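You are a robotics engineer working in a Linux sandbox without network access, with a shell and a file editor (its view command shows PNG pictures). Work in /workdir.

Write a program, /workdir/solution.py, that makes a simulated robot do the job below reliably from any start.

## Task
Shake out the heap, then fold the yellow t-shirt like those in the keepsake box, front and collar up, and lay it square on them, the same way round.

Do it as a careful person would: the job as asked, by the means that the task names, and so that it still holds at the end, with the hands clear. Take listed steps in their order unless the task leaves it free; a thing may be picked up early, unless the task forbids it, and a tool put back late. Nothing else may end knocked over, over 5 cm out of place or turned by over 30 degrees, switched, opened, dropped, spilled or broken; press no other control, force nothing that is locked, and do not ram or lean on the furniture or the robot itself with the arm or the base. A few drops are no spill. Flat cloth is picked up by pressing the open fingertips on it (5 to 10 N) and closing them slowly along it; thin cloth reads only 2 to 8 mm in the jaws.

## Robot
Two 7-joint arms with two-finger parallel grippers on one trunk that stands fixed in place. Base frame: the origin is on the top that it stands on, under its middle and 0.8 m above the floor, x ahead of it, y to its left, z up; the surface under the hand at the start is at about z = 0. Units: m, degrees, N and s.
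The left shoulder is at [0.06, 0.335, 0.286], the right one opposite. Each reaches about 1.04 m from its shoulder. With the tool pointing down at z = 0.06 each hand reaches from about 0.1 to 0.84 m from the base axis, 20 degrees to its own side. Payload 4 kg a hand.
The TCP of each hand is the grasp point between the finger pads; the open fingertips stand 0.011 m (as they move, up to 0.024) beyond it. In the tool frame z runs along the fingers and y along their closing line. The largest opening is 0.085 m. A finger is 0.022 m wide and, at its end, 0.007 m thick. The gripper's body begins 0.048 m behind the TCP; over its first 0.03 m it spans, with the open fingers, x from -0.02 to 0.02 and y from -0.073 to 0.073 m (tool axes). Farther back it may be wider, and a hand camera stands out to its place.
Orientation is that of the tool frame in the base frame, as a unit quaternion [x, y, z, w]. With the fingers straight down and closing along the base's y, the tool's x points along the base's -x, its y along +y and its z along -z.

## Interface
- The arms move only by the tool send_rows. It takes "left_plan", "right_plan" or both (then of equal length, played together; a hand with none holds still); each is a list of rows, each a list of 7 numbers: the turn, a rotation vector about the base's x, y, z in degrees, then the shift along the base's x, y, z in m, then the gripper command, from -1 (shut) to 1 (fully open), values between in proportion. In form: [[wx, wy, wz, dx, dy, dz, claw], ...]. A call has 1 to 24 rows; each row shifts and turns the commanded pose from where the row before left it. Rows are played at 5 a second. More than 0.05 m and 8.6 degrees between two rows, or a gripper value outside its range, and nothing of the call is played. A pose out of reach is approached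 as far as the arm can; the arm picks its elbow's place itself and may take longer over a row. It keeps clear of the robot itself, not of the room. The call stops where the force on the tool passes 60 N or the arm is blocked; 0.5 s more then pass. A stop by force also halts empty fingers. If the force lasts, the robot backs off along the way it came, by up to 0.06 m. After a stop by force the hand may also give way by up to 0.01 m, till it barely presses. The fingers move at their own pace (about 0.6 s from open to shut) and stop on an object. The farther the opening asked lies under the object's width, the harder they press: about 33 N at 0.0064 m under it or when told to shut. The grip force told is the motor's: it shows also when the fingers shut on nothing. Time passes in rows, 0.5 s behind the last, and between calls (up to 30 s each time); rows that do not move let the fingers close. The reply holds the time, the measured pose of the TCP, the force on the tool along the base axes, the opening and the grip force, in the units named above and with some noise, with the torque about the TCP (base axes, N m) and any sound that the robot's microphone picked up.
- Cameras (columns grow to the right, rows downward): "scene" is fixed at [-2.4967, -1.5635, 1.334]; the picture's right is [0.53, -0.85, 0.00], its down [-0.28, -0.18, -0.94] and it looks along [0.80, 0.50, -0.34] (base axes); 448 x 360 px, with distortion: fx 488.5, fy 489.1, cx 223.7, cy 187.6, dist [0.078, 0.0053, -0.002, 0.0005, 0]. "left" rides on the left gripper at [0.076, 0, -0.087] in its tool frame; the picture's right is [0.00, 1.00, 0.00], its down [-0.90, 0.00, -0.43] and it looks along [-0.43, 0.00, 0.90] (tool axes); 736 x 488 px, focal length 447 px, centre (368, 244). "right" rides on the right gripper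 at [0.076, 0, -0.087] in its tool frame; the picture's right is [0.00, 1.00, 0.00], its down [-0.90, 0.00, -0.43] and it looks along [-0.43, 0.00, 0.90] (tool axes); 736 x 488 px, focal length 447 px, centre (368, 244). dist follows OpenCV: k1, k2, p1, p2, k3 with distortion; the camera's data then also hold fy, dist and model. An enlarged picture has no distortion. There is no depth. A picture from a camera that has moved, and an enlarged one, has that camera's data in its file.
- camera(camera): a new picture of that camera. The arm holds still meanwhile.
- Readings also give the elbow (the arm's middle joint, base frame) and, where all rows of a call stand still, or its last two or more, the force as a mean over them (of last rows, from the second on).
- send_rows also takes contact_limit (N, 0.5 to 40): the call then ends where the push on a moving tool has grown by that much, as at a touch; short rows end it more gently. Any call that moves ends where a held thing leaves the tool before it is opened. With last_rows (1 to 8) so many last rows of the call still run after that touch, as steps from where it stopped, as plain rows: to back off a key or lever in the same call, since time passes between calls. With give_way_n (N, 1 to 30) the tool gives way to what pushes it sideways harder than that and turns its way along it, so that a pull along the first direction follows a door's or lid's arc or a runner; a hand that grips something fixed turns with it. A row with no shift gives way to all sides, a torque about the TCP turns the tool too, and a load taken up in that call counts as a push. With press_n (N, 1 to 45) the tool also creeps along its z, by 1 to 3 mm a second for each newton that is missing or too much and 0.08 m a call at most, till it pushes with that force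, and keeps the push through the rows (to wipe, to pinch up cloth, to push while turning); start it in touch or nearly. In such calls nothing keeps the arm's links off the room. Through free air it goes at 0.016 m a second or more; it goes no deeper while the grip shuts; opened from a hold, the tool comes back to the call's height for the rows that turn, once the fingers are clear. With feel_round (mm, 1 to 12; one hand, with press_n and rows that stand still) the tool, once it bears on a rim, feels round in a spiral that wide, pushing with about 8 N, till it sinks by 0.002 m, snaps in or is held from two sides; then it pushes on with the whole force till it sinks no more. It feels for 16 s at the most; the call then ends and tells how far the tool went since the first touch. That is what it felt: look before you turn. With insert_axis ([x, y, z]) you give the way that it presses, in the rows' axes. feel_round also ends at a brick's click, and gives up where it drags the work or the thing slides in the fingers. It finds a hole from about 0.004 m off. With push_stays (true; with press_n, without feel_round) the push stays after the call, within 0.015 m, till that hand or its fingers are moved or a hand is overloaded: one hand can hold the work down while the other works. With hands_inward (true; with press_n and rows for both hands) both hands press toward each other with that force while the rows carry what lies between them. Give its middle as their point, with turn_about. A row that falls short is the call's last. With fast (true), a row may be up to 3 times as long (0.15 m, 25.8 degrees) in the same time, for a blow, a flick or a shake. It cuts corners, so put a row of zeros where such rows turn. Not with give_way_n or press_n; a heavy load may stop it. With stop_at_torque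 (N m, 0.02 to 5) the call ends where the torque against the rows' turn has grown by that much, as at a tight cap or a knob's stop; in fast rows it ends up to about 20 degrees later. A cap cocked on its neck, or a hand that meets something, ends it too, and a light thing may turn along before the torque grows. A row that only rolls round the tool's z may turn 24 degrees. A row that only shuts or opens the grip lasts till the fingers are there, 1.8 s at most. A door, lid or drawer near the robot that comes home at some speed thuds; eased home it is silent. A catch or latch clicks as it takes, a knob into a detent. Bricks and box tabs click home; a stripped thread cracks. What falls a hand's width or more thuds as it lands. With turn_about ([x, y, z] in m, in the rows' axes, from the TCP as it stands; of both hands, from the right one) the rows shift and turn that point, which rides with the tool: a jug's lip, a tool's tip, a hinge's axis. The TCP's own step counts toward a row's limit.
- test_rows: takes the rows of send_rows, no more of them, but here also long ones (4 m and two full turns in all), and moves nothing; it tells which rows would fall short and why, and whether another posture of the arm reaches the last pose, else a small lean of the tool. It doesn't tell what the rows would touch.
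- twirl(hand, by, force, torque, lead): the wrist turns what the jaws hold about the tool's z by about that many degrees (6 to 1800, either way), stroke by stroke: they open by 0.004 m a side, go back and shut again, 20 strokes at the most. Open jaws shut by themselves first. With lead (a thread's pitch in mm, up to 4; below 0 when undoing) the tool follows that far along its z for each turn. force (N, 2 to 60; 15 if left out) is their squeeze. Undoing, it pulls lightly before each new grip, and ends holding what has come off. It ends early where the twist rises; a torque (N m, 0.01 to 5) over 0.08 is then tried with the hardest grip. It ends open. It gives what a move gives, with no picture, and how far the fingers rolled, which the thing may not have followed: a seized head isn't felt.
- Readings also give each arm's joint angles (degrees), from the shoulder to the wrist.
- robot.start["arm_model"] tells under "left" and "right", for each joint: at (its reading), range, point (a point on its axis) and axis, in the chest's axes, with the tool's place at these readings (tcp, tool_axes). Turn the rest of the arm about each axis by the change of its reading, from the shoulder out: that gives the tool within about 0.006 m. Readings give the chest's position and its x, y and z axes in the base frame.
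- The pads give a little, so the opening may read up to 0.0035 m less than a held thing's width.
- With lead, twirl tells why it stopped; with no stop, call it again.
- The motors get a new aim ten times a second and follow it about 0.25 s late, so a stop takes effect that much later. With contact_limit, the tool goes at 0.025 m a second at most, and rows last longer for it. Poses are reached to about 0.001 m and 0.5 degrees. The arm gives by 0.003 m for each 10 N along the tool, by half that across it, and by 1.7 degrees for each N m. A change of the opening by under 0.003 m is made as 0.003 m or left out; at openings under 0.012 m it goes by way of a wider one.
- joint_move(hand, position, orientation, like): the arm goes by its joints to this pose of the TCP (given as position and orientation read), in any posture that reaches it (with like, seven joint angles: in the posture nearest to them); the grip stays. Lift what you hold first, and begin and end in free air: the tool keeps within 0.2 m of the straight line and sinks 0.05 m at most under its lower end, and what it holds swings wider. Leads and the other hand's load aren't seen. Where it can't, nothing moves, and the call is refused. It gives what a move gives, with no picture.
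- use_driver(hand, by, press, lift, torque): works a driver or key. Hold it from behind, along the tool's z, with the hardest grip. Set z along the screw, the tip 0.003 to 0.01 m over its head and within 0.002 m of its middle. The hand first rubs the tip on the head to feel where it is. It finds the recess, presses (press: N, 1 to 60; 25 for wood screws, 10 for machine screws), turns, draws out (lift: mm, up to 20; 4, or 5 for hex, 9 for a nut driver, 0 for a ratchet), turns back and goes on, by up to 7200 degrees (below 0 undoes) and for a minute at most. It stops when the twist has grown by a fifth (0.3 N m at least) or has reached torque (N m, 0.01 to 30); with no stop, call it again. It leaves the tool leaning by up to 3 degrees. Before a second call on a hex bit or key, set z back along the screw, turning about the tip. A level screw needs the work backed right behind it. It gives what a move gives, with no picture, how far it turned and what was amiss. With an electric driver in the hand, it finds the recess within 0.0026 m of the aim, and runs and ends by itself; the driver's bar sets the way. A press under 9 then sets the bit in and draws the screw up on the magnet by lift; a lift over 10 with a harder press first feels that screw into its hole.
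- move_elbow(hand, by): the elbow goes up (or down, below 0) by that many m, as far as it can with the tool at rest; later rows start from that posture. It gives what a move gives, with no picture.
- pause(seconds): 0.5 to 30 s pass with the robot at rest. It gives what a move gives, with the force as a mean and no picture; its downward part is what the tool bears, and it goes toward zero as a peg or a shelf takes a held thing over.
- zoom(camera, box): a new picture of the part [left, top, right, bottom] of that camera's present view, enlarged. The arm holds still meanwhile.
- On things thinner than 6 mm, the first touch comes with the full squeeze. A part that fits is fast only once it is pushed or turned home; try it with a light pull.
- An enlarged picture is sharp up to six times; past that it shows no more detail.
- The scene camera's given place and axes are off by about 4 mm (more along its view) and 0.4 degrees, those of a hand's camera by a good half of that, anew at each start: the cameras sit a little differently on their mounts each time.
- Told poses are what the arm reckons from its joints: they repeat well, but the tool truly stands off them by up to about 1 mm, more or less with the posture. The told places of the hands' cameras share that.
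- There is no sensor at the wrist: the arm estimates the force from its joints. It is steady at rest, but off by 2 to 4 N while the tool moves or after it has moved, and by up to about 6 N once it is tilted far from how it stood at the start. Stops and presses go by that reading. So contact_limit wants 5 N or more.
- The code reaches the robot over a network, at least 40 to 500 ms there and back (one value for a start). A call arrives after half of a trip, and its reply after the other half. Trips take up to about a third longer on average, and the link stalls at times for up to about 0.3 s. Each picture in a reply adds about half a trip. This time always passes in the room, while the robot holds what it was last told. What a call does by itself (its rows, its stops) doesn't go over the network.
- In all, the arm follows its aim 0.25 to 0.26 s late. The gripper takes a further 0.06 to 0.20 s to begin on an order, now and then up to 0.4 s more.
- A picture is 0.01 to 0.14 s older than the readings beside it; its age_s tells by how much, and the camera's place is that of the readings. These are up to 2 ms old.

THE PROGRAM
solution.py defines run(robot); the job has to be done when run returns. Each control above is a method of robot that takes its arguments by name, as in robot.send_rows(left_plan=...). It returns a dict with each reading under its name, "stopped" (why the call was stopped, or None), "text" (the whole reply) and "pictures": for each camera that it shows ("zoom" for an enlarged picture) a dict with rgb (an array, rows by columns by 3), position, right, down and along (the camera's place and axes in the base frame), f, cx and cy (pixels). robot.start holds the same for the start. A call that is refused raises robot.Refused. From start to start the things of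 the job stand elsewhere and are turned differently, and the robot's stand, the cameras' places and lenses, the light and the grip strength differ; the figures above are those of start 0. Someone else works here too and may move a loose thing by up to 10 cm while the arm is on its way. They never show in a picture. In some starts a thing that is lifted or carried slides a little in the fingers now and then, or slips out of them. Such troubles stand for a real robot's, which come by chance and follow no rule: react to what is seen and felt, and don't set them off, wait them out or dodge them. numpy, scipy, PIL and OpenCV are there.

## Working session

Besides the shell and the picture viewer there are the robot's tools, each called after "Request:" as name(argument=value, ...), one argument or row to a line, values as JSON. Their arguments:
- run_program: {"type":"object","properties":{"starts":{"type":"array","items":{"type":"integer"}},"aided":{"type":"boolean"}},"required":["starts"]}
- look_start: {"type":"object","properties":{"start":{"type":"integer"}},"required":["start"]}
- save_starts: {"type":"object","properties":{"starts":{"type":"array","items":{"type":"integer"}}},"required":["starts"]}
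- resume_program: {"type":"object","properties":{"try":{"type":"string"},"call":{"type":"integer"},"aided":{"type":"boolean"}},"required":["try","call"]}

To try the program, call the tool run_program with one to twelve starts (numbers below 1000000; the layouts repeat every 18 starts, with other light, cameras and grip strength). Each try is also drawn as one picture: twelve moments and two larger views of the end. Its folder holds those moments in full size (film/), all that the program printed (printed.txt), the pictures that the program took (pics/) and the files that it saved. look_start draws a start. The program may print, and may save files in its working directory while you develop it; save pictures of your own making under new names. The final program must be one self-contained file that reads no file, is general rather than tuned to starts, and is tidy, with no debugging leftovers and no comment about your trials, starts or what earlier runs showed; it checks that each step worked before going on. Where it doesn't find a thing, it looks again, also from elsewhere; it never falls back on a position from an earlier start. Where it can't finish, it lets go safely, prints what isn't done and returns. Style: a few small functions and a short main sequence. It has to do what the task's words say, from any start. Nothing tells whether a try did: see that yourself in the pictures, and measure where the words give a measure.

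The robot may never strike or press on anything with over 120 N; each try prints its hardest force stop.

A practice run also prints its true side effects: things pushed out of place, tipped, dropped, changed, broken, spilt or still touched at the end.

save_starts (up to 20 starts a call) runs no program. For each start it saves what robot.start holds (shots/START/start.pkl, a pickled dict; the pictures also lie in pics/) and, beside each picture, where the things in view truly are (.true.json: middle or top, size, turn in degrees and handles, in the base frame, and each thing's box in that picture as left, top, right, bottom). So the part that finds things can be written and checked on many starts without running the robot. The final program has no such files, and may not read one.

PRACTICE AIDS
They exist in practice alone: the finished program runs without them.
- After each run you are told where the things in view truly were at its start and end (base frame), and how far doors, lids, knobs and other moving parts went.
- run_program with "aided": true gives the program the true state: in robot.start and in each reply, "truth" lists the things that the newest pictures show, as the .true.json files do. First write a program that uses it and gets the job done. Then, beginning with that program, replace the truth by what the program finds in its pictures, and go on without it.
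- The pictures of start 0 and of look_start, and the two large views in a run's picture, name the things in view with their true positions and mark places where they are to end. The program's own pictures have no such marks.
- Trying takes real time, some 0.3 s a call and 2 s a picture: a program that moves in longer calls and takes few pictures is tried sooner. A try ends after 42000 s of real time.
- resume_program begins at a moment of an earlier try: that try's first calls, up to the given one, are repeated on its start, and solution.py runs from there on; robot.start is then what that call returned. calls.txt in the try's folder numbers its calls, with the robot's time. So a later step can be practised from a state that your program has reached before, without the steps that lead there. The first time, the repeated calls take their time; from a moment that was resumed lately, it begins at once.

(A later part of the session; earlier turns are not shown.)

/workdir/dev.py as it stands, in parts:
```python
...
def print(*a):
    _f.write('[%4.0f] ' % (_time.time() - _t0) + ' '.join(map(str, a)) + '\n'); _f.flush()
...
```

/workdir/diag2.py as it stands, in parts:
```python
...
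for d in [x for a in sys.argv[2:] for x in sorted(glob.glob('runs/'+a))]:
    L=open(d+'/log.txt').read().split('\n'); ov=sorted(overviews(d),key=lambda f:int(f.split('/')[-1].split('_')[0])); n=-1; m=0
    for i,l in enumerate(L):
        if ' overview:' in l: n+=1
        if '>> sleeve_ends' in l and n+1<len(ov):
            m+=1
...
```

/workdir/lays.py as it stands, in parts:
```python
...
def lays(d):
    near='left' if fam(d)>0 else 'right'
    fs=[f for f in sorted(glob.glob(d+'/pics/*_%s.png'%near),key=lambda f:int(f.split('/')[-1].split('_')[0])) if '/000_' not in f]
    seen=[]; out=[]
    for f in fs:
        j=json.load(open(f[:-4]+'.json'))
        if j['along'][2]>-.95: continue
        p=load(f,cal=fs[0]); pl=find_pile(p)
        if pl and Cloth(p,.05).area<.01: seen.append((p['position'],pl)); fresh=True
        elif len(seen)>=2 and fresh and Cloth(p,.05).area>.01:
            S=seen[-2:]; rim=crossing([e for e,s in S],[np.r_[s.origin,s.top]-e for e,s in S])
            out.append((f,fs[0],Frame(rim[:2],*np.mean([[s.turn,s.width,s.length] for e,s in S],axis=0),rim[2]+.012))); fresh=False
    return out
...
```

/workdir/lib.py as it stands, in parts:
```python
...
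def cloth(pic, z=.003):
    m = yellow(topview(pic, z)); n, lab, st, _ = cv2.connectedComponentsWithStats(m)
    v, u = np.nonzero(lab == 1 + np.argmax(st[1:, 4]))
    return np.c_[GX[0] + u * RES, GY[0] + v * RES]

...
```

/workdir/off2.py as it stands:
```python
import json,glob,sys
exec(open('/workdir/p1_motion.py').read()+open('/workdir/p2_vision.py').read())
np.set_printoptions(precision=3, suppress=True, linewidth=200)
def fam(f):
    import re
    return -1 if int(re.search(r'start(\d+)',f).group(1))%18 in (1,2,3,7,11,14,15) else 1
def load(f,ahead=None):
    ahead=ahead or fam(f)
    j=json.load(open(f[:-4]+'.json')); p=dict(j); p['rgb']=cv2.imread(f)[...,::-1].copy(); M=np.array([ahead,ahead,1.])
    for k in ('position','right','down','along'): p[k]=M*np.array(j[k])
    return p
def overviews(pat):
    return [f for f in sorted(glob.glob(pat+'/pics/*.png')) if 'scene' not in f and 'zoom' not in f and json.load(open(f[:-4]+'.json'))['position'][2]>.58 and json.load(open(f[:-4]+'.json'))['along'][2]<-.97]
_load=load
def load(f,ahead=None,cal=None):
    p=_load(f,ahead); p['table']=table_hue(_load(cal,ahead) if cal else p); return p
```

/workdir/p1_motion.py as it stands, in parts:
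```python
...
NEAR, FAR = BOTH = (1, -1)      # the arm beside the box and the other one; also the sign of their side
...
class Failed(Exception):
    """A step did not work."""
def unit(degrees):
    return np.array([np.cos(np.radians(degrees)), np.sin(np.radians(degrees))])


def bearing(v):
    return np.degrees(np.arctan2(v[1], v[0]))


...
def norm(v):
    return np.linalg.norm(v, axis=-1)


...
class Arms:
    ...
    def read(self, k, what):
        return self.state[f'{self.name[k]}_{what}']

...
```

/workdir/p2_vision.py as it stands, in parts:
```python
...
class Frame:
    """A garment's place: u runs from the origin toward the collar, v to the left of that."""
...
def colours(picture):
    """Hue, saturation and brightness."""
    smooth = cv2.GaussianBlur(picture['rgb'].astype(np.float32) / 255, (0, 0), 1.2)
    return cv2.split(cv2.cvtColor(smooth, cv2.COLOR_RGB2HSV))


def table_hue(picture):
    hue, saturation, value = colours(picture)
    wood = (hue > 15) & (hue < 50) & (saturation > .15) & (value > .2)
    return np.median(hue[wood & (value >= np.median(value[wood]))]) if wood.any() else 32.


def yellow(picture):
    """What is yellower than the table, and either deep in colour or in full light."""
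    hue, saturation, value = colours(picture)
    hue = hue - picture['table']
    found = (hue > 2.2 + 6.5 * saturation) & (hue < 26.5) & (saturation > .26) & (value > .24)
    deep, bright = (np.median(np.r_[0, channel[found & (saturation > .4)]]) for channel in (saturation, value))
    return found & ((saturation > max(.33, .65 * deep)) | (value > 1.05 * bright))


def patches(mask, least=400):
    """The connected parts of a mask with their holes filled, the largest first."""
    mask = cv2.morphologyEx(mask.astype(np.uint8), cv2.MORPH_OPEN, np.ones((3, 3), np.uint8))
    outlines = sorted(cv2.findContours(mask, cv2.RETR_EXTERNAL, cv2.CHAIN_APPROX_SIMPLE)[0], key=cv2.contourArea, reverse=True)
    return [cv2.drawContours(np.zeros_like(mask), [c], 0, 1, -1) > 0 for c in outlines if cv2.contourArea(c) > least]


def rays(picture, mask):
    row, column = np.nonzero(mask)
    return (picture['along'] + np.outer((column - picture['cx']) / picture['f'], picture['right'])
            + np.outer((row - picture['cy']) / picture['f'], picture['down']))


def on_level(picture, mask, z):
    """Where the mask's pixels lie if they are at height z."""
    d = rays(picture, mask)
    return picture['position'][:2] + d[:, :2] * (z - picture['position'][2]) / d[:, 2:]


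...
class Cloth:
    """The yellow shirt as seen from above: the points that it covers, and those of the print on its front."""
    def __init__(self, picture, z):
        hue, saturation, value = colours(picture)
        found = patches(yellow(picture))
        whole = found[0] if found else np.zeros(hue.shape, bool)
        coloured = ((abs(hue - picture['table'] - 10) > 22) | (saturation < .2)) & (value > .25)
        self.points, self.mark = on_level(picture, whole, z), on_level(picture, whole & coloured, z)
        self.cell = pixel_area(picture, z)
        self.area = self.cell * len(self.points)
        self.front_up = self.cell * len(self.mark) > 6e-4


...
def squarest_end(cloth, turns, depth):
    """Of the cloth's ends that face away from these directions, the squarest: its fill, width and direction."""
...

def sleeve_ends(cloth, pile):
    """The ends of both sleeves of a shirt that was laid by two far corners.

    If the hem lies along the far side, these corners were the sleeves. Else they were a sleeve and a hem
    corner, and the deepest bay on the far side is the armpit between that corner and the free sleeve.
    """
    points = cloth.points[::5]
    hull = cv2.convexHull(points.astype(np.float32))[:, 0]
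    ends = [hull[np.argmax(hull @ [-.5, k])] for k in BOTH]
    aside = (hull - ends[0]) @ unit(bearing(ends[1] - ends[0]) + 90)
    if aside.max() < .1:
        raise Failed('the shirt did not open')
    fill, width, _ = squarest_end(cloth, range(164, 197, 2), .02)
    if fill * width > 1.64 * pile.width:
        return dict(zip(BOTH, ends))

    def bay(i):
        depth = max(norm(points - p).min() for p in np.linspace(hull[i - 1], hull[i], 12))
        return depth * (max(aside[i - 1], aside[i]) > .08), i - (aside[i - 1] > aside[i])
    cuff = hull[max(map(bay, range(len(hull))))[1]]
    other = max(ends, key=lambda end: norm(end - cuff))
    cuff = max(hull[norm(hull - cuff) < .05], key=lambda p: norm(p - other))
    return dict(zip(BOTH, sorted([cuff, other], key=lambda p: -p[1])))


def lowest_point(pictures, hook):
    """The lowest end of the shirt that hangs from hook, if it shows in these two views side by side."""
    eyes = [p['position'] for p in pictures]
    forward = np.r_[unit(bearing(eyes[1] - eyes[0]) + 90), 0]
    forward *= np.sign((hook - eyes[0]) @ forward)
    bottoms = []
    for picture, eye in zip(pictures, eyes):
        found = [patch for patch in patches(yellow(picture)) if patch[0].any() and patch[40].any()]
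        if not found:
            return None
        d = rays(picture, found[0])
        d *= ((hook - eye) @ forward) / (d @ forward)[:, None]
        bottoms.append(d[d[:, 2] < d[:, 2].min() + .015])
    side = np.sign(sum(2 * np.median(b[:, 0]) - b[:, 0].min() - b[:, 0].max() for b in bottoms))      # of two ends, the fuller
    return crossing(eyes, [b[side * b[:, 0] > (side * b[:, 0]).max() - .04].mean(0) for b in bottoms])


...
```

View /workdir/my/a.png

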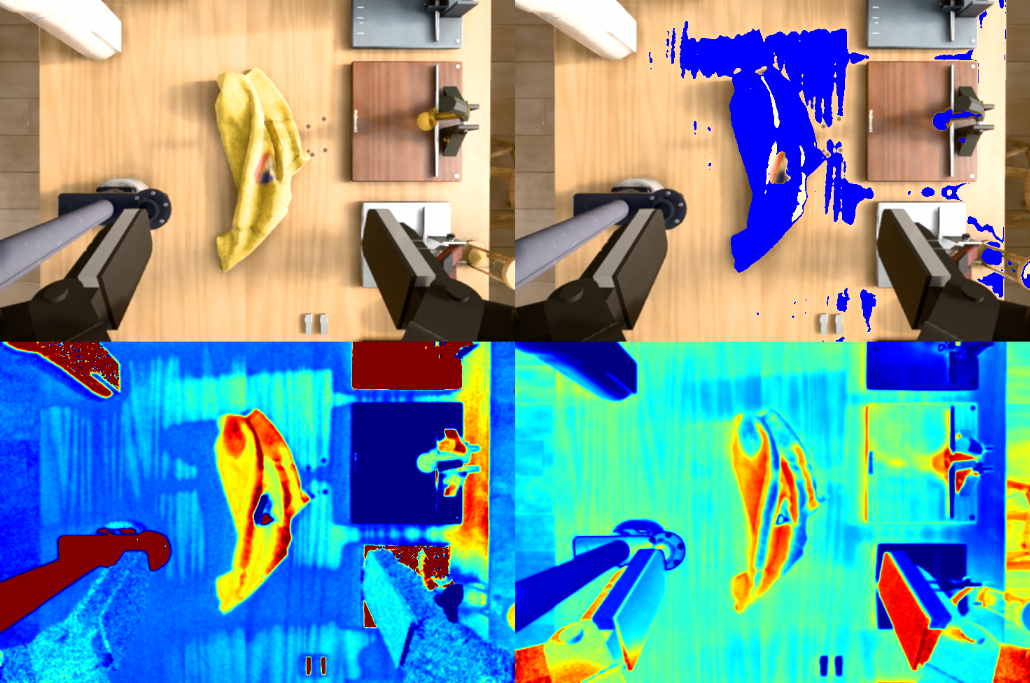

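```bash
cd /workdir && cp p1_motion.py my/p1_032.py && cp p2_vision.py my/p2_032.py && cp p3_steps.py my/p3_032.py && cat > segchk.py <<'E'
exec(open('off2.py').read())
def yellow2(picture):
    hue, saturation, value = colours(picture)
    hue = hue - picture['table']
    found = (hue > 2.2 + 6.5 * saturation + 5 * (value > .98)) & (hue < 26.5) & (saturation > .26) & (value > .24)
    deep, bright = (np.median(np.r_[0, channel[found & (saturation > .4)]]) for channel in (saturation, value))
    return found & ((saturation > max(.33, .65 * deep)) | (value > 1.05 * bright))
out=[];n=0
for d in sorted(glob.glob('runs/02[679]*')+glob.glob('runs/032*')):
    for side in ('left','right'):
        fs=[x for x in sorted(glob.glob(d+'/pics/*_%s.png'%side),key=lambda f:int(f.split('/')[-1].split('_')[0])) if '/000_' not in x]
        if not fs: continue
        t=table_hue(_load(fs[0]))
        for f in fs:
            if json.load(open(f[:-4]+'.json'))['along'][2]>-.9: continue
            p=_load(f); p['table']=t; n+=1
            if (p['rgb'].max(2)>249).sum()<500: continue
            a=patches(yellow(p)); b=patches(yellow2(p))
            if not a or a[0].sum()<3000: continue
            a=a[0]; b=b[0] if b else a&False
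            diff=(a^b).sum()
            if diff>300:
                im=p['rgb'][...,::-1].copy()
                for m,c in ((a,(255,0,0)),(b,(0,0,255))): cv2.drawContours(im,cv2.findContours(m.astype(np.uint8),0,2)[0],-1,c,2)
                im=cv2.resize(im,None,fx=.4,fy=.4,interpolation=cv2.INTER_AREA); cv2.putText(im,f[5:].replace('start','').replace('/pics',''),(2,12),0,.4,(0,0,0)); out.append((diff,im))
print(n,len(out),sorted([d for d,_ in out])[::-1])
ims=[i for d,i in sorted(out,key=lambda x:-x[0])][:12]; ims+=[ims[0]*0]*(-len(ims)%4)
cv2.imwrite('my/a.png',np.vstack([np.hstack(ims[i:i+4]) for i in range(0,len(ims),4)]))
E
time python3 segchk.py
```

```text
441 45 [np.int64(36531), np.int64(21431), np.int64(17791), np.int64(17234), np.int64(12230), np.int64(10928), np.int64(9895), np.int64(8775), np.int64(7424), np.int64(7126), np.int64(6835), np.int64(6456), np.int64(6383), np.int64(6299), np.int64(6231), np.int64(4653), np.int64(4274), np.int64(4179), np.int64(4146), np.int64(4044), np.int64(3716), np.int64(3482), np.int64(3309), np.int64(3141), np.int64(2343), np.int64(2304), np.int64(1952), np.int64(1943), np.int64(1654), np.int64(1530), np.int64(1337), np.int64(1229), np.int64(1042), np.int64(902), np.int64(823), np.int64(808), np.int64(778), np.int64(739), np.int64(718), np.int64(599), np.int64(458), np.int64(379), np.int64(376), np.int64(336), np.int64(310)]
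real	0m22.648s
user	0m18.281s
sys	0m4.945s
```

View /workdir/my/a.png

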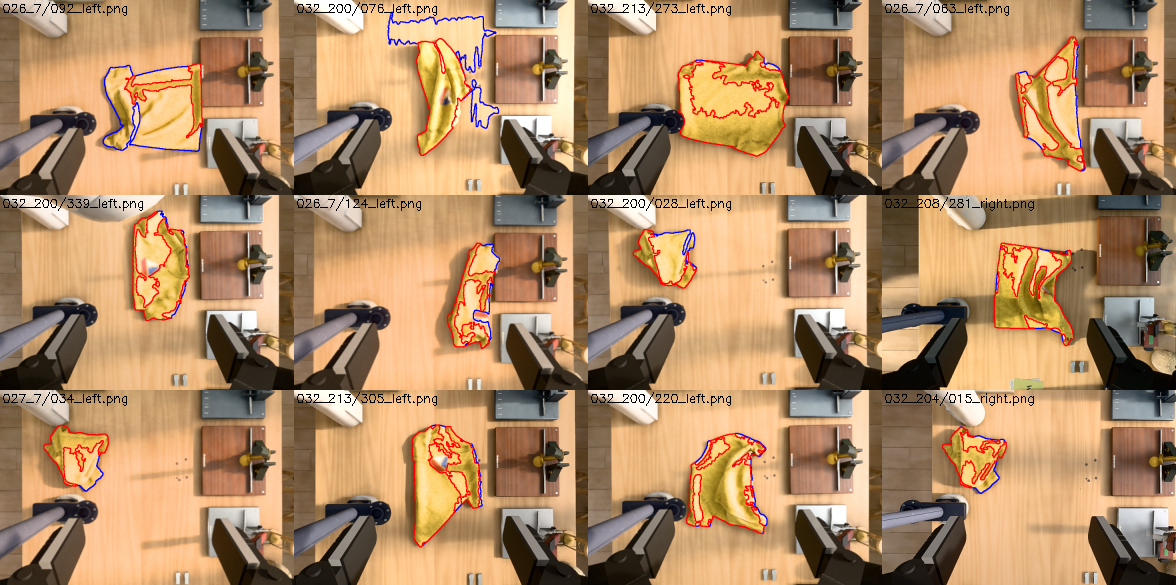

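```bash
cd /workdir && cat > segchk.py <<'E'
exec(open('off2.py').read())
def masks(picture, extras):
    hue, saturation, value = colours(picture)
    hue = hue - picture['table']
    for e in extras:
        found = (hue > 2.2 + e + 6.5 * saturation) & (hue < 26.5) & (saturation > .26) & (value > .24)
        deep, bright = (np.median(np.r_[0, channel[found & (saturation > .4)]]) for channel in (saturation, value))
        yield found & ((saturation > max(.33, .65 * deep)) | (value > 1.05 * bright))
n=0
for d in sorted(glob.glob('runs/02[679]*')+glob.glob('runs/032*')):
    for side in ('left','right'):
        fs=[x for x in sorted(glob.glob(d+'/pics/*_%s.png'%side),key=lambda f:int(f.split('/')[-1].split('_')[0])) if '/000_' not in x]
        if not fs: continue
        t=table_hue(_load(fs[0]))
        for f in fs:
            if json.load(open(f[:-4]+'.json'))['along'][2]>-.9: continue
            p=_load(f); p['table']=t
            A=np.array([(patches(m)+[np.zeros(1)])[0].sum() for m in masks(p,(-2,-1,0,1,2,3,4))])
            if A[2]<6000: continue
            n+=1
            if A[3]<.975*A[2] or A[1]>1.03*A[2]: print(f[5:].replace('start','').replace('/pics','')[:-4],'%.1f %.1f'%(t,table_hue(p)),int(A[2]),(100*A/A[2]).round().astype(int))
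print(n)
E
time python3 segchk.py
```

```text
026_10/012_right 34.8 35.0 11372 [143 107 100  82  82  81  81]
026_7/006_left 28.3 28.3 7661 [755 231 100  99  98  98  97]
026_7/026_left 28.3 28.3 16535 [320 103 100  97  90  65  52]
026_7/028_left 28.3 28.4 16458 [332 104 100  97  88  75  52]
026_7/092_left 28.3 29.5 44439 [105 104 100  99  93  44  17]
026_7/124_left 28.3 29.2 20144 [187 104 100  82  81  79  73]
026_7/132_left 28.3 28.8 20095 [183 104 100  87  81  68  36]
026_7/007_right 33.1 33.1 9328 [105 104 100  78  56  37   0]
027_1/007_right 31.6 31.6 6472 [101 101 100  94  94  93  93]
027_10/022_right 34.8 34.8 9780 [167 160 100 118 136 135 133]
027_14/129_left 30.6 31.6 32597 [107 104 100  99  98  98  97]
027_14/123_right 30.9 31.4 8281 [103 102 100  89  50   9   0]
027_14/125_right 30.9 31.3 6692 [102 102 100  92  78  16   0]
027_7/006_left 28.3 28.3 7606 [781 249 100  99  98  98  97]
027_7/027_left 28.3 28.4 16512 [326 180 100  98  89  65  53]
027_7/034_left 28.3 28.8 16430 [347 104 100  98  95  76  52]
027_7/091_left 28.3 29.2 38082 [207 102 100  96  85  71  42]
027_7/145_left 28.3 28.7 29895 [226 105 100  98  94  81  68]
027_7/007_right 33.2 33.2 9404 [106 105 100  77  55  34   0]
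029_112/007_right 29.8 29.8 9955 [147 115 100  58  54  48  43]
029_112/065_right 29.8 30.7 29714 [141 116 100  99  98  97  96]
029_119/123_right 32.4 32.6 25081 [100 103 100  96  78  33  12]
029_119/126_right 32.4 32.3 20985 [105 102 100  96  87  55  12]
032_200/076_left 31.3 33.9 44366 [101 107 100  52  51  51  45]
032_200/339_left 31.3 31.3 30476 [102 101 100  96  95  93  95]
032_200/007_right 34.3 34.3 7744 [108 102 100  94  93  92  90]
032_200/335_right 34.3 31.3 6408 [128 121 100  36   0   0   0]
032_205/007_right 31.5 31.5 10372 [104 102 100  96  13   0   0]
032_205/123_right 31.5 32.0 20668 [132 126 100  64  15   0   0]
032_205/125_right 31.5 31.4 20357 [107 105 100  62  28   0   0]
032_205/153_right 31.5 31.8 41495 [107 103 100  99  71  39  21]
032_208/007_right 34.6 34.6 8929 [394  92 100  18  17  17  17]
335
real	0m22.558s
user	0m19.896s
sys	0m4.099s
```

```bash
cd /workdir && cat > segchk.py <<'E'
exec(open('off2.py').read())
def yel(picture, e):
    return yellow(dict(picture,table=picture['table']+e))
def best(picture):
    light=cv2.GaussianBlur(np.log(picture['rgb']+np.float32(10)),(0,0),1.)
    edges=cv2.dilate(norm(np.concatenate(np.gradient(light,axis=(0,1)),axis=2)),np.ones((3,3)))
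    res=[]
    for e in (-1,0,1,2,3):
        m=(patches(yel(picture,e))+[None])[0]
        if m is None: continue
        rim=cv2.morphologyEx(m.astype(np.uint8),cv2.MORPH_GRADIENT,np.ones((2,2)))>0
        res.append((np.log(edges[rim]+.003).mean(),e,m))
    return res
n=0;out=[]
for d in sorted(glob.glob('runs/02[679]*')+glob.glob('runs/032*')):
    for side in ('left','right'):
        fs=[x for x in sorted(glob.glob(d+'/pics/*_%s.png'%side),key=lambda f:int(f.split('/')[-1].split('_')[0])) if '/000_' not in x]
        if not fs: continue
        t=table_hue(_load(fs[0]))
        for f in fs[1:]:
            if json.load(open(f[:-4]+'.json'))['along'][2]>-.9: continue
            p=_load(f); p['table']=t
            R=best(p); a=[m for s,e,m in R if e==0]
            if not a or a[0].sum()<12000: continue
            a=a[0]; n+=1; s,e,b=max(R,key=lambda r:r[0]); diff=(a^b).sum()/a.sum()
            if diff>.025:
                print(f[5:].replace('start','').replace('/pics','')[:-4],e,'%.2f'%diff,np.round([r[0]-s for r in R],2))
                im=p['rgb'][...,::-1].copy()
                for m,c in ((a,(255,0,0)),(b,(0,0,255))): cv2.drawContours(im,cv2.findContours(m.astype(np.uint8),0,2)[0],-1,c,2)
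                im=cv2.resize(im,None,fx=.4,fy=.4,interpolation=cv2.INTER_AREA); cv2.putText(im,f[5:].replace('start','').replace('/pics',''),(2,12),0,.4,(0,0,0)); out.append((diff,im))
print(n,len(out))
ims=[i for d,i in sorted(out,key=lambda x:-x[0])][:12]; ims+=[ims[0]*0]*(-len(ims)%4)
cv2.imwrite('my/a.png',np.vstack([np.hstack(ims[i:i+4]) for i in range(0,len(ims),4)]))
E
time python3 segchk.py
```

```text
026_0/012_right 3 0.03 [-0.24 -0.15 -0.09 -0.04  0.  ]
026_0/015_right 3 0.03 [-0.24 -0.15 -0.09 -0.04  0.  ]
026_10/066_right 3 0.03 [-0.09 -0.06 -0.05 -0.02  0.  ]
026_10/163_right 3 0.03 [-0.07 -0.04 -0.02 -0.01  0.  ]
026_13/012_right 3 0.04 [-0.12 -0.08 -0.04 -0.02  0.  ]
026_13/014_right 3 0.04 [-0.14 -0.08 -0.04 -0.02  0.  ]
026_13/050_right 3 0.03 [-0.06 -0.03 -0.02 -0.    0.  ]
026_13/118_right 3 0.06 [-0.18 -0.12 -0.09 -0.02  0.  ]
026_13/180_right 3 0.03 [-0.09 -0.05 -0.03 -0.01  0.  ]
026_14/028_left 3 0.04 [-0.19 -0.11 -0.05 -0.02  0.  ]
026_14/030_left 3 0.04 [-0.21 -0.12 -0.06 -0.02  0.  ]
026_14/080_left 3 0.03 [-0.1  -0.05 -0.02 -0.01  0.  ]
026_3/026_left 3 0.03 [-0.26 -0.18 -0.1  -0.04  0.  ]
026_3/028_left 3 0.03 [-0.26 -0.17 -0.1  -0.04  0.  ]
026_7/026_left 1 0.03 [-0.2  -0.01  0.   -0.17 -0.39]
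026_7/028_left 1 0.03 [-0.15 -0.01  0.   -0.22 -0.11]
027_1/027_left 3 0.04 [-0.15 -0.08 -0.04 -0.02  0.  ]
027_1/034_left 3 0.04 [-0.15 -0.08 -0.04 -0.02  0.  ]
027_1/075_left 3 0.03 [-0.07 -0.03 -0.01 -0.    0.  ]
027_11/027_left 3 0.03 [-0.24 -0.15 -0.08 -0.03  0.  ]
027_11/034_left 3 0.03 [-0.25 -0.14 -0.08 -0.03  0.  ]
027_13/014_right 3 0.04 [-0.17 -0.09 -0.06 -0.02  0.  ]
027_13/021_right 3 0.04 [-0.15 -0.08 -0.04 -0.02  0.  ]
027_13/064_right 3 0.03 [-0.09 -0.04 -0.02 -0.01  0.  ]
027_14/027_left 3 0.04 [-0.21 -0.11 -0.06 -0.03  0.  ]
027_14/034_left 3 0.04 [-0.21 -0.12 -0.06 -0.03  0.  ]
027_14/075_left 3 0.03 [-0.08 -0.04 -0.02 -0.01  0.  ]
027_3/027_left 3 0.03 [-0.26 -0.17 -0.1  -0.05  0.  ]
027_3/034_left 3 0.03 [-0.26 -0.18 -0.1  -0.04  0.  ]
027_9/015_right 3 0.03 [-0.17 -0.11 -0.05 -0.01  0.  ]
027_9/022_right 3 0.03 [-0.18 -0.1  -0.05 -0.02  0.  ]
027_9/065_right 3 0.03 [-0.1  -0.06 -0.03 -0.01  0.  ]
027_9/083_right 3 0.03 [-0.12 -0.07 -0.03 -0.01  0.  ]
029_110/027_left 3 0.05 [-0.13 -0.08 -0.04 -0.01  0.  ]
029_110/034_left 3 0.05 [-0.12 -0.07 -0.04 -0.01  0.  ]
029_110/075_left 3 0.03 [-0.09 -0.05 -0.02 -0.01  0.  ]
029_110/093_left 3 0.03 [-0.08 -0.04 -0.02 -0.01  0.  ]
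029_110/144_left 3 0.03 [-0.09 -0.05 -0.03 -0.01  0.  ]
029_110/171_left 2 0.03 [-0.05 -0.02 -0.01  0.   -0.01]
029_112/015_right 3 0.03 [-0.18 -0.12 -0.07 -0.03  0.  ]
029_112/022_right 3 0.03 [-0.2  -0.13 -0.07 -0.04  0.  ]
029_112/065_right 3 0.03 [-0.75 -0.1  -0.05 -0.01  0.  ]
029_114/015_right 3 0.04 [-0.16 -0.1  -0.06 -0.01  0.  ]
029_114/022_right 3 0.03 [-0.19 -0.11 -0.06 -0.02  0.  ]
029_114/066_right 3 0.03 [-0.11 -0.06 -0.03 -0.01  0.  ]
029_115/027_left 3 0.03 [-0.23 -0.12 -0.07 -0.03  0.  ]
029_115/034_left 3 0.03 [-0.22 -0.12 -0.06 -0.02  0.  ]
029_116/015_right 3 0.03 [-0.21 -0.11 -0.06 -0.02  0.  ]
029_116/022_right 3 0.03 [-0.2  -0.13 -0.07 -0.04  0.  ]
029_116/065_right 3 0.03 [-0.13 -0.07 -0.04 -0.02  0.  ]
029_116/083_right 3 0.05 [-0.21 -0.16 -0.12 -0.01  0.  ]
029_117/015_right 3 0.04 [-0.17 -0.1  -0.05 -0.02  0.  ]
029_117/022_right 3 0.04 [-0.16 -0.1  -0.05 -0.02  0.  ]
029_117/065_right 3 0.03 [-0.12 -0.06 -0.03 -0.01  0.  ]
029_118/015_right 3 0.07 [-0.08 -0.05 -0.02 -0.    0.  ]
029_118/022_right 2 0.03 [-0.08 -0.05 -0.02  0.   -0.03]
029_118/084_right 2 0.06 [-0.05 -0.03 -0.02  0.   -0.12]
029_118/209_right 2 0.03 [-0.09 -0.05 -0.02  0.   -0.  ]
029_119/027_left 2 0.03 [-0.16 -0.08 -0.03  0.   -0.11]
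029_119/034_left 2 0.03 [-0.17 -0.07 -0.02  0.   -0.08]
029_119/075_left 3 0.03 [-0.09 -0.04 -0.01 -0.01  0.  ]
029_119/109_left 3 0.03 [-0.11 -0.05 -0.02 -0.01  0.  ]
029_119/126_right 2 0.13 [-0.02 -0.05 -0.07  0.   -0.52]
029_122/029_left 2 0.04 [-0.09 -0.04 -0.01  0.   -0.03]
029_122/035_left 2 0.03 [-0.08 -0.04 -0.01  0.   -0.02]
029_123/027_left 3 0.03 [-0.25 -0.14 -0.08 -0.03  0.  ]
029_123/034_left 3 0.03 [-0.25 -0.15 -0.08 -0.03  0.  ]
029_123/075_left 3 0.03 [-0.09 -0.04 -0.02 -0.01  0.  ]
029_123/094_left 3 0.03 [-0.17 -0.1  -0.05 -0.02  0.  ]
029_123/138_left 3 0.03 [-0.09 -0.04 -0.02 -0.01  0.  ]
029_123/154_left 3 0.03 [-0.18 -0.11 -0.06 -0.02  0.  ]
029_123/190_left 3 0.03 [-0.16 -0.08 -0.04 -0.01  0.  ]
029_123/206_left 3 0.03 [-0.19 -0.11 -0.05 -0.02  0.  ]
032_200/076_left 3 0.49 [-0.9  -1.02 -0.02 -0.    0.  ]
032_201/027_left 3 0.04 [-0.14 -0.08 -0.04 -0.02  0.  ]
032_201/034_left 3 0.04 [-0.14 -0.08 -0.04 -0.02  0.  ]
032_201/129_left 3 0.03 [-0.06 -0.03 -0.02 -0.    0.  ]
032_201/193_left 3 0.04 [-0.1  -0.06 -0.03 -0.02  0.  ]
032_201/209_left 2 0.03 [-0.1  -0.05 -0.02  0.   -0.  ]
032_201/259_left 2 0.03 [-0.1  -0.04 -0.01  0.   -0.02]
032_201/297_left 3 0.03 [-0.13 -0.09 -0.06 -0.05  0.  ]
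032_202/015_right 3 0.03 [-0.26 -0.15 -0.08 -0.03  0.  ]
032_202/022_right 3 0.03 [-0.25 -0.16 -0.08 -0.03  0.  ]
032_203/015_right 3 0.03 [-0.25 -0.14 -0.08 -0.03  0.  ]
032_203/022_right 3 0.04 [-0.27 -0.15 -0.08 -0.04  0.  ]
032_203/064_right 3 0.03 [-0.15 -0.08 -0.04 -0.01  0.  ]
032_204/015_right 3 0.05 [-0.09 -0.05 -0.02 -0.    0.  ]
032_204/022_right 3 0.05 [-0.09 -0.06 -0.05 -0.02  0.  ]
032_205/207_left 2 0.04 [-0.03 -0.   -0.    0.   -0.08]
032_205/123_right -1 0.26 [ 0.   -0.26 -0.46 -0.71]
032_205/125_right -1 0.05 [ 0.   -0.18 -0.36 -0.86]
032_207/015_right 3 0.04 [-0.15 -0.09 -0.04 -0.02  0.  ]
032_207/022_right 3 0.04 [-0.14 -0.09 -0.05 -0.01  0.  ]
032_207/066_right 3 0.03 [-0.14 -0.09 -0.05 -0.02  0.  ]
032_207/084_right 3 0.03 [-0.09 -0.05 -0.02 -0.01  0.  ]
032_207/121_right 3 0.03 [-0.11 -0.07 -0.03 -0.02  0.  ]
032_207/198_right 3 0.03 [-0.09 -0.05 -0.03 -0.01  0.  ]
032_207/214_right 3 0.03 [-0.08 -0.04 -0.02 -0.01  0.  ]
032_207/258_right 3 0.03 [-0.05 -0.02 -0.01 -0.    0.  ]
032_207/273_right 3 0.03 [-0.13 -0.07 -0.04 -0.02  0.  ]
032_207/309_right 3 0.03 [-0.11 -0.06 -0.03 -0.01  0.  ]
032_207/324_right 3 0.03 [-0.15 -0.08 -0.05 -0.02  0.  ]
032_208/015_right 3 0.19 [-0.03 -0.01 -0.07 -0.04  0.  ]
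032_208/023_right 2 0.03 [-0.13 -0.08 -0.04  0.   -0.07]
032_209/029_left 3 0.04 [-0.24 -0.14 -0.06 -0.03  0.  ]
032_209/036_left 3 0.04 [-0.22 -0.14 -0.06 -0.03  0.  ]
032_209/078_left 3 0.03 [-0.17 -0.08 -0.03 -0.01  0.  ]
032_209/096_left 3 0.03 [-0.17 -0.08 -0.04 -0.01  0.  ]
032_209/132_left 3 0.03 [-0.21 -0.11 -0.05 -0.02  0.  ]
032_209/200_left 3 0.04 [-0.23 -0.14 -0.09 -0.05  0.  ]
032_209/216_left 3 0.03 [-0.2  -0.1  -0.05 -0.02  0.  ]
032_209/250_left 3 0.04 [-0.14 -0.07 -0.04 -0.01  0.  ]
032_209/265_left 3 0.03 [-0.18 -0.11 -0.06 -0.02  0.  ]
032_213/027_left 2 0.03 [-0.14 -0.08 -0.03  0.   -0.01]
032_213/034_left 3 0.05 [-0.15 -0.08 -0.04 -0.01  0.  ]
307 115
real	0m44.788s
user	0m34.772s
sys	0m12.355s
```

View /workdir/my/a.png

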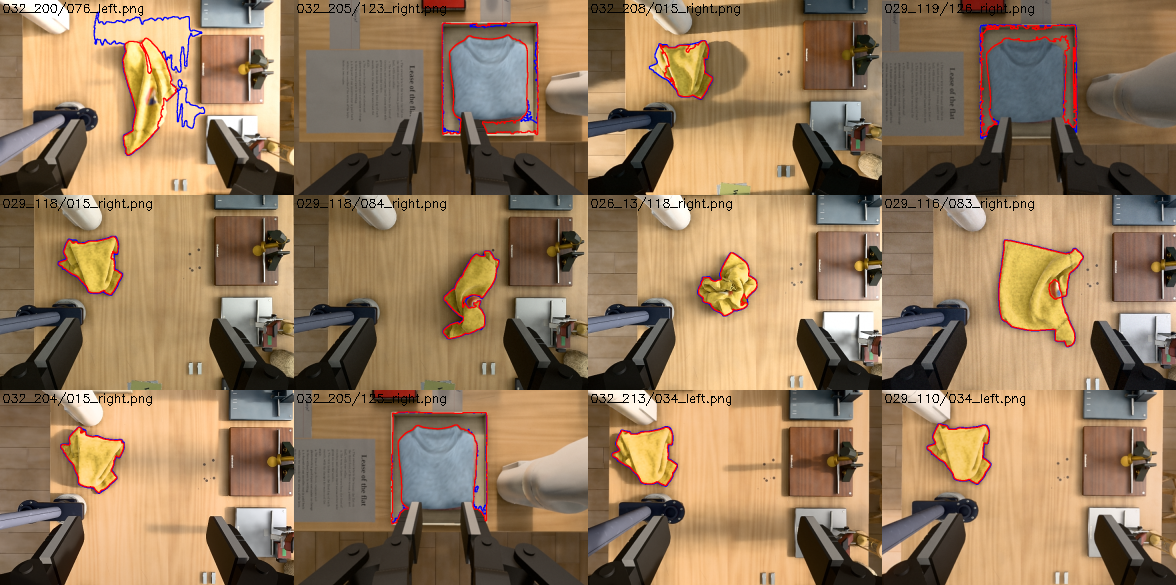

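```bash
cd /workdir && python3 - <<'E'
s=open('p2_vision.py').read()
s=s.replace('''def yellow(picture):
    """What is yellower than the table, and either deep in colour or in full light."""
    hue, saturation, value = colours(picture)
    hue = hue - picture['table']
    found = (hue > 2.2 + 6.5 * saturation)''','''def yellow(picture, stricter=0.):
    """What is yellower than the table, and either deep in colour or in full light."""
    hue, saturation, value = colours(picture)
    hue = hue - picture['table']
    found = (hue > 2.2 + stricter + 6.5 * saturation)''')
s=s.replace('''def rays(picture, mask):''','''def shirt_patch(picture):
    """The largest yellow patch, with the hue limit that puts its rim on sharp edges: glare turns wood yellow too."""
    light = cv2.GaussianBlur(np.log(picture['rgb'] + np.float32(10)), (0, 0), 1)
    edges = np.log(.003 + cv2.dilate(norm(np.dstack(np.gradient(light, axis=(0, 1)))), None))
    found = [(-np.inf, np.zeros(edges.shape, bool))]
    for stricter in (0, 1.5, 3):
        mask = yellow(picture, stricter)
        for patch in [p for p in patches(mask) if mask[p].mean() > .6][:1]:
            found.append((edges[patch > cv2.erode(patch.astype(np.uint8), None)].mean() - .15 * stricter, patch))
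    return max(found, key=lambda pair: pair[0])[1]


def rays(picture, mask):''')
s=s.replace('''        found = patches(yellow(picture))
        whole = found[0] if found else np.zeros(hue.shape, bool)
''','''        whole = shirt_patch(picture)
''')
open('p2_vision.py','w').write(s)
E
cat > diag3.py <<'E'
# offline test of the sleeve picks on all stored diagonal lays
exec(open('off2.py').read())
def top(p):
    X,Y=np.meshgrid(np.arange(110)*.003+.13,.33-np.arange(165)*.003); dd=np.dstack([X,Y,X*0+.005])-p['position']; w=dd@p['along']
    return cv2.remap(cv2.GaussianBlur(p['rgb'],(0,0),.7),(p['cx']+p['f']*(dd@p['right'])/w).astype(np.float32),(p['cy']+p['f']*(dd@p['down'])/w).astype(np.float32),cv2.INTER_LINEAR)[...,::-1].copy()
ims=[]; pile=Frame((0,0),0,.171,.19)
for d in [x for a in sys.argv[1:] for x in sorted(glob.glob('runs/'+a))]:
    L=open(d+'/log.txt').read().split('\n'); ov=sorted(overviews(d),key=lambda f:int(f.split('/')[-1].split('_')[0])); n=-1; m=0
    for i,l in enumerate(L):
        if ' overview:' in l: n+=1
        if '>> sleeve_ends' in l and n<len(ov):
            m+=1; cal=[x for x in sorted(glob.glob(d+'/pics/*_'+ov[n].split('_')[-1])) if '/000_' not in x][0]
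            p=load(ov[n],cal=cal); im=top(p); cloth=Cloth(p,.006)
            hull = cv2.convexHull(cloth.points[::5].astype(np.float32))[:, 0]
            ends = [hull[np.argmax(hull @ [-.5, k])] for k in BOTH]
            far=hull[(hull - ends[0]) @ unit(bearing(ends[1] - ends[0]) + 90)>.09]
            if not len(far): continue
            dist=[norm(far-e).max() for e in ends]; f,w,t=squarest_end(cloth,range(164,197,2),.06)
            try: picks=list(sleeve_ends(cloth,pile).values())
            except Failed: picks=[]
            for e,c in zip(picks,((255,0,0),(0,0,255))): cv2.circle(im,(int((e[0]-.13)/.003),int((.33-e[1])/.003)),3,c,-1)
            im=np.pad(im,((24,2),(0,2),(0,0)),constant_values=255)
            cv2.putText(im,d.split('start')[1]+':%d N%.0f F%.0f'%(m,dist[0]*100,dist[1]*100),(1,10),0,.36,(0,0,0)); cv2.putText(im,'f%.2f w%.2f'%(f,w/.171),(1,21),0,.36,(0,0,0)); ims.append(im)
n=12; ims+=[ims[0]*0]*(-len(ims)%n)
cv2.imwrite('my/a.png',np.vstack([np.hstack(ims[i:i+n]) for i in range(0,len(ims),n)]))
E
python3 - <<'E'
s=open('/workdir/p2_vision.py').read()
a=s.index('def sleeve_ends'); b=s.index('def lowest_point')
s=s[:a]+'''def sleeve_ends(cloth, pile):
    """The ends of both sleeves of a shirt that was laid by two far corners.

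    If the hem lies along the far side, these corners were the sleeves. Else they were a sleeve and a hem
    corner, and the free sleeve is the corner on the far side that lies farthest from the one that was held.
    """
    hull = cv2.convexHull(cloth.points[::5].astype(np.float32))[:, 0]
    ends = {k: hull[np.argmax(hull @ [-.5, k])] for k in BOTH}
    free = hull[(hull - ends[NEAR]) @ unit(bearing(ends[FAR] - ends[NEAR]) + 90) > .09]
    if not len(free):
        raise Failed('the shirt did not open')
    fill, width, _ = squarest_end(cloth, range(164, 197, 2), .06)
    if fill > .88 and width > 1.5 * pile.width:
        return ends
    held = max(BOTH, key=lambda k: norm(free - ends[k]).max() + .02 * (k == FAR))
    return {k: ends[k] if k == held else free[norm(free - ends[held]).argmax()] for k in BOTH}


'''+s[b:]
open('/workdir/p2_vision.py','w').write(s)
E
python3 diag3.py '027*' '029*' '032*'
```

```text
(no output)
```

View /workdir/my/a.png

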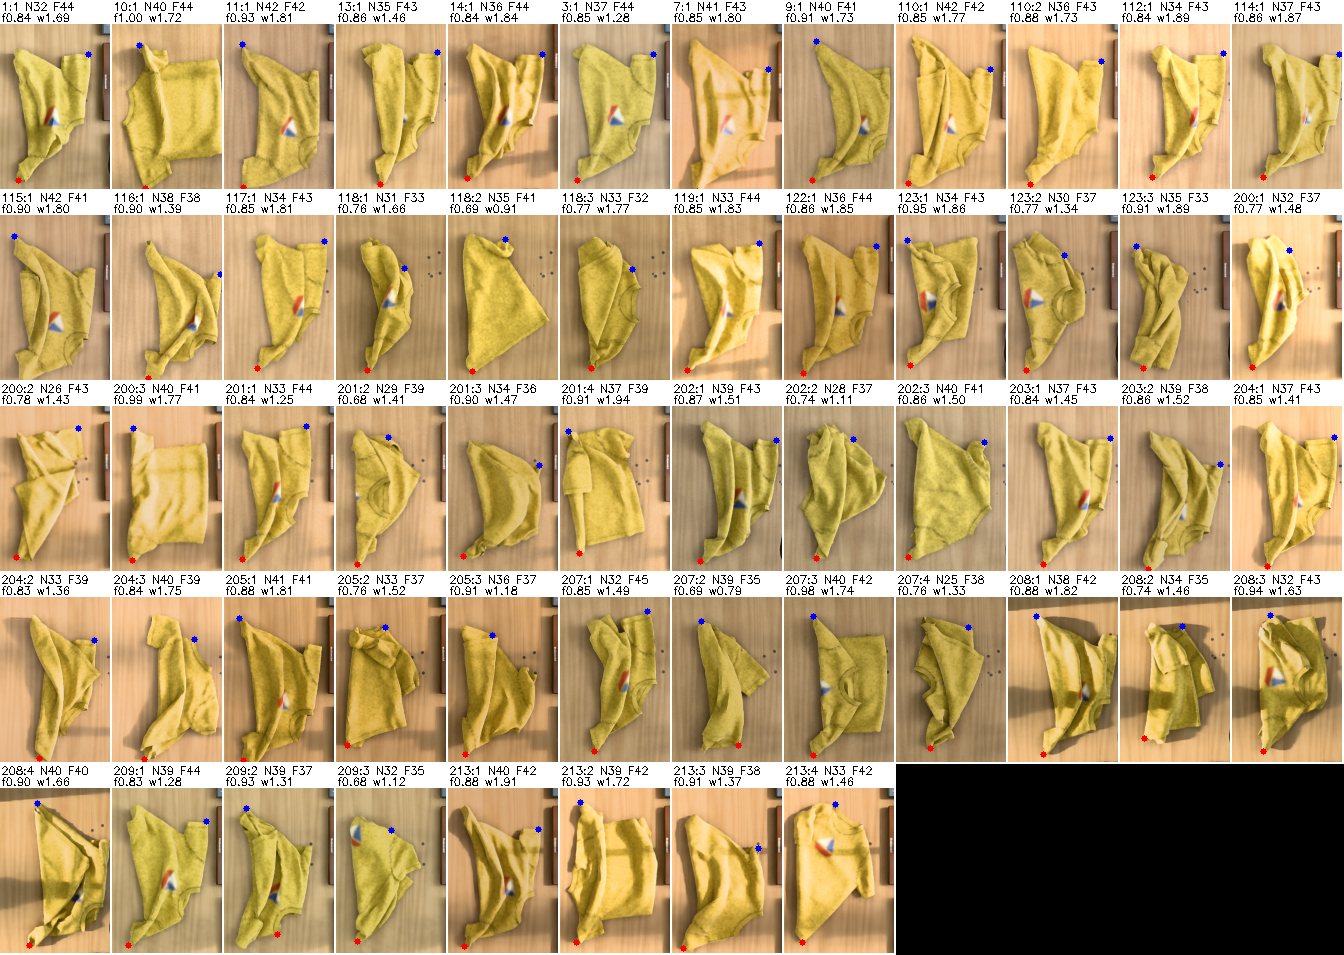

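```bash
cd /workdir && python3 - <<'E'
s=open('/workdir/p2_vision.py').read()
a=s.index('def sleeve_ends'); b=s.index('def lowest_point')
s=s[:a]+'''def sleeve_ends(cloth, pile):
    """The ends of both sleeves of a shirt that was laid by two far corners.

    If the hem lies along the far side, these corners were the sleeves. Else they were a sleeve, which is
    nearer to the print, and a hem corner, which has the bay of the free sleeve's armpit beside it.
    """
    points = cloth.points[::5]
    hull = cv2.convexHull(points.astype(np.float32))[:, 0]
    ends = {k: hull[np.argmax(hull @ [-.5, k])] for k in BOTH}
    aside = (hull - ends[NEAR]) @ unit(bearing(ends[FAR] - ends[NEAR]) + 90)
    free, aside = hull[aside > .09], aside[aside > .09]
    if not len(free):
        raise Failed('the shirt did not open')
    fill, width, _ = squarest_end(cloth, range(164, 197, 2), .025)
    if fill > .85 and fill * width > 1.4 * pile.width:
        return ends

    def like_hem(k):
        if cloth.cell * len(cloth.mark) > 2e-4:
            return norm(np.median(cloth.mark, axis=0) - ends[k])
        return max(norm(points - p).min() for p in np.linspace(ends[k], free[norm(free - ends[k]).argmin()], 12))
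    held = min(BOTH, key=like_hem)
    return {held: ends[held], -held: free[np.argmax(norm(free - ends[held]) + .5 * aside)]}


'''+s[b:]
open('/workdir/p2_vision.py','w').write(s)
E
sed -i "s/range(164,197,2),.06)/range(164,197,2),.025)/; s/picks=list(sleeve_ends(cloth,pile).values())/picks=[sleeve_ends(cloth,pile)[k] for k in BOTH]/; s/':%d N%.0f F%.0f'%(m,dist\[0\]\*100,dist\[1\]\*100)/':%d m%.1f'%(m,cloth.cell*len(cloth.mark)*1e4)/" diag3.py; python3 diag3.py '027*' '029*' '032*'
```

```text
(no output)
```

View /workdir/my/a.png

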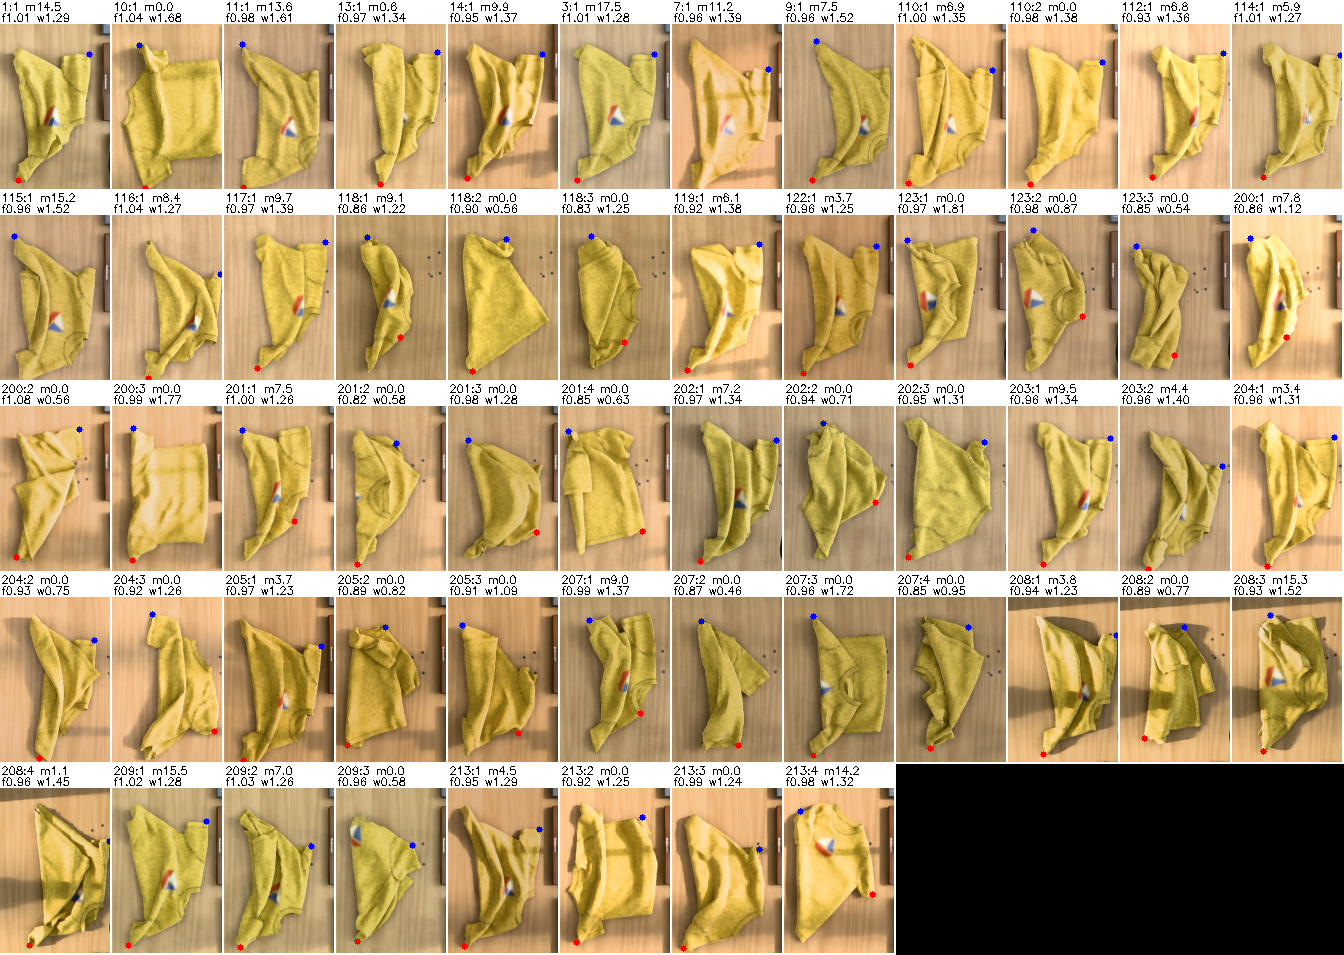

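```bash
cd /workdir && python3 - <<'E'
s=open('/workdir/p2_vision.py').read()
s=s.replace("held = min(BOTH, key=like_hem)","held = FAR if like_hem(FAR) < 1.4 * like_hem(NEAR) else NEAR      # the usual way to pick it up leaves FAR the sleeve")
s=s.replace('''range(164, 197, 2), .025)
    if fill > .85 and fill * width > 1.4 * pile.width:''','''range(164, 197, 2), .09)
    if fill > .92 and width > 1.5 * pile.width:''')
open('/workdir/p2_vision.py','w').write(s)
E
sed -i "s/range(164,197,2),.025)/range(164,197,2),.09)/" diag3.py; python3 diag3.py '027*' '029*' '032*'
```

```text
(no output)
```

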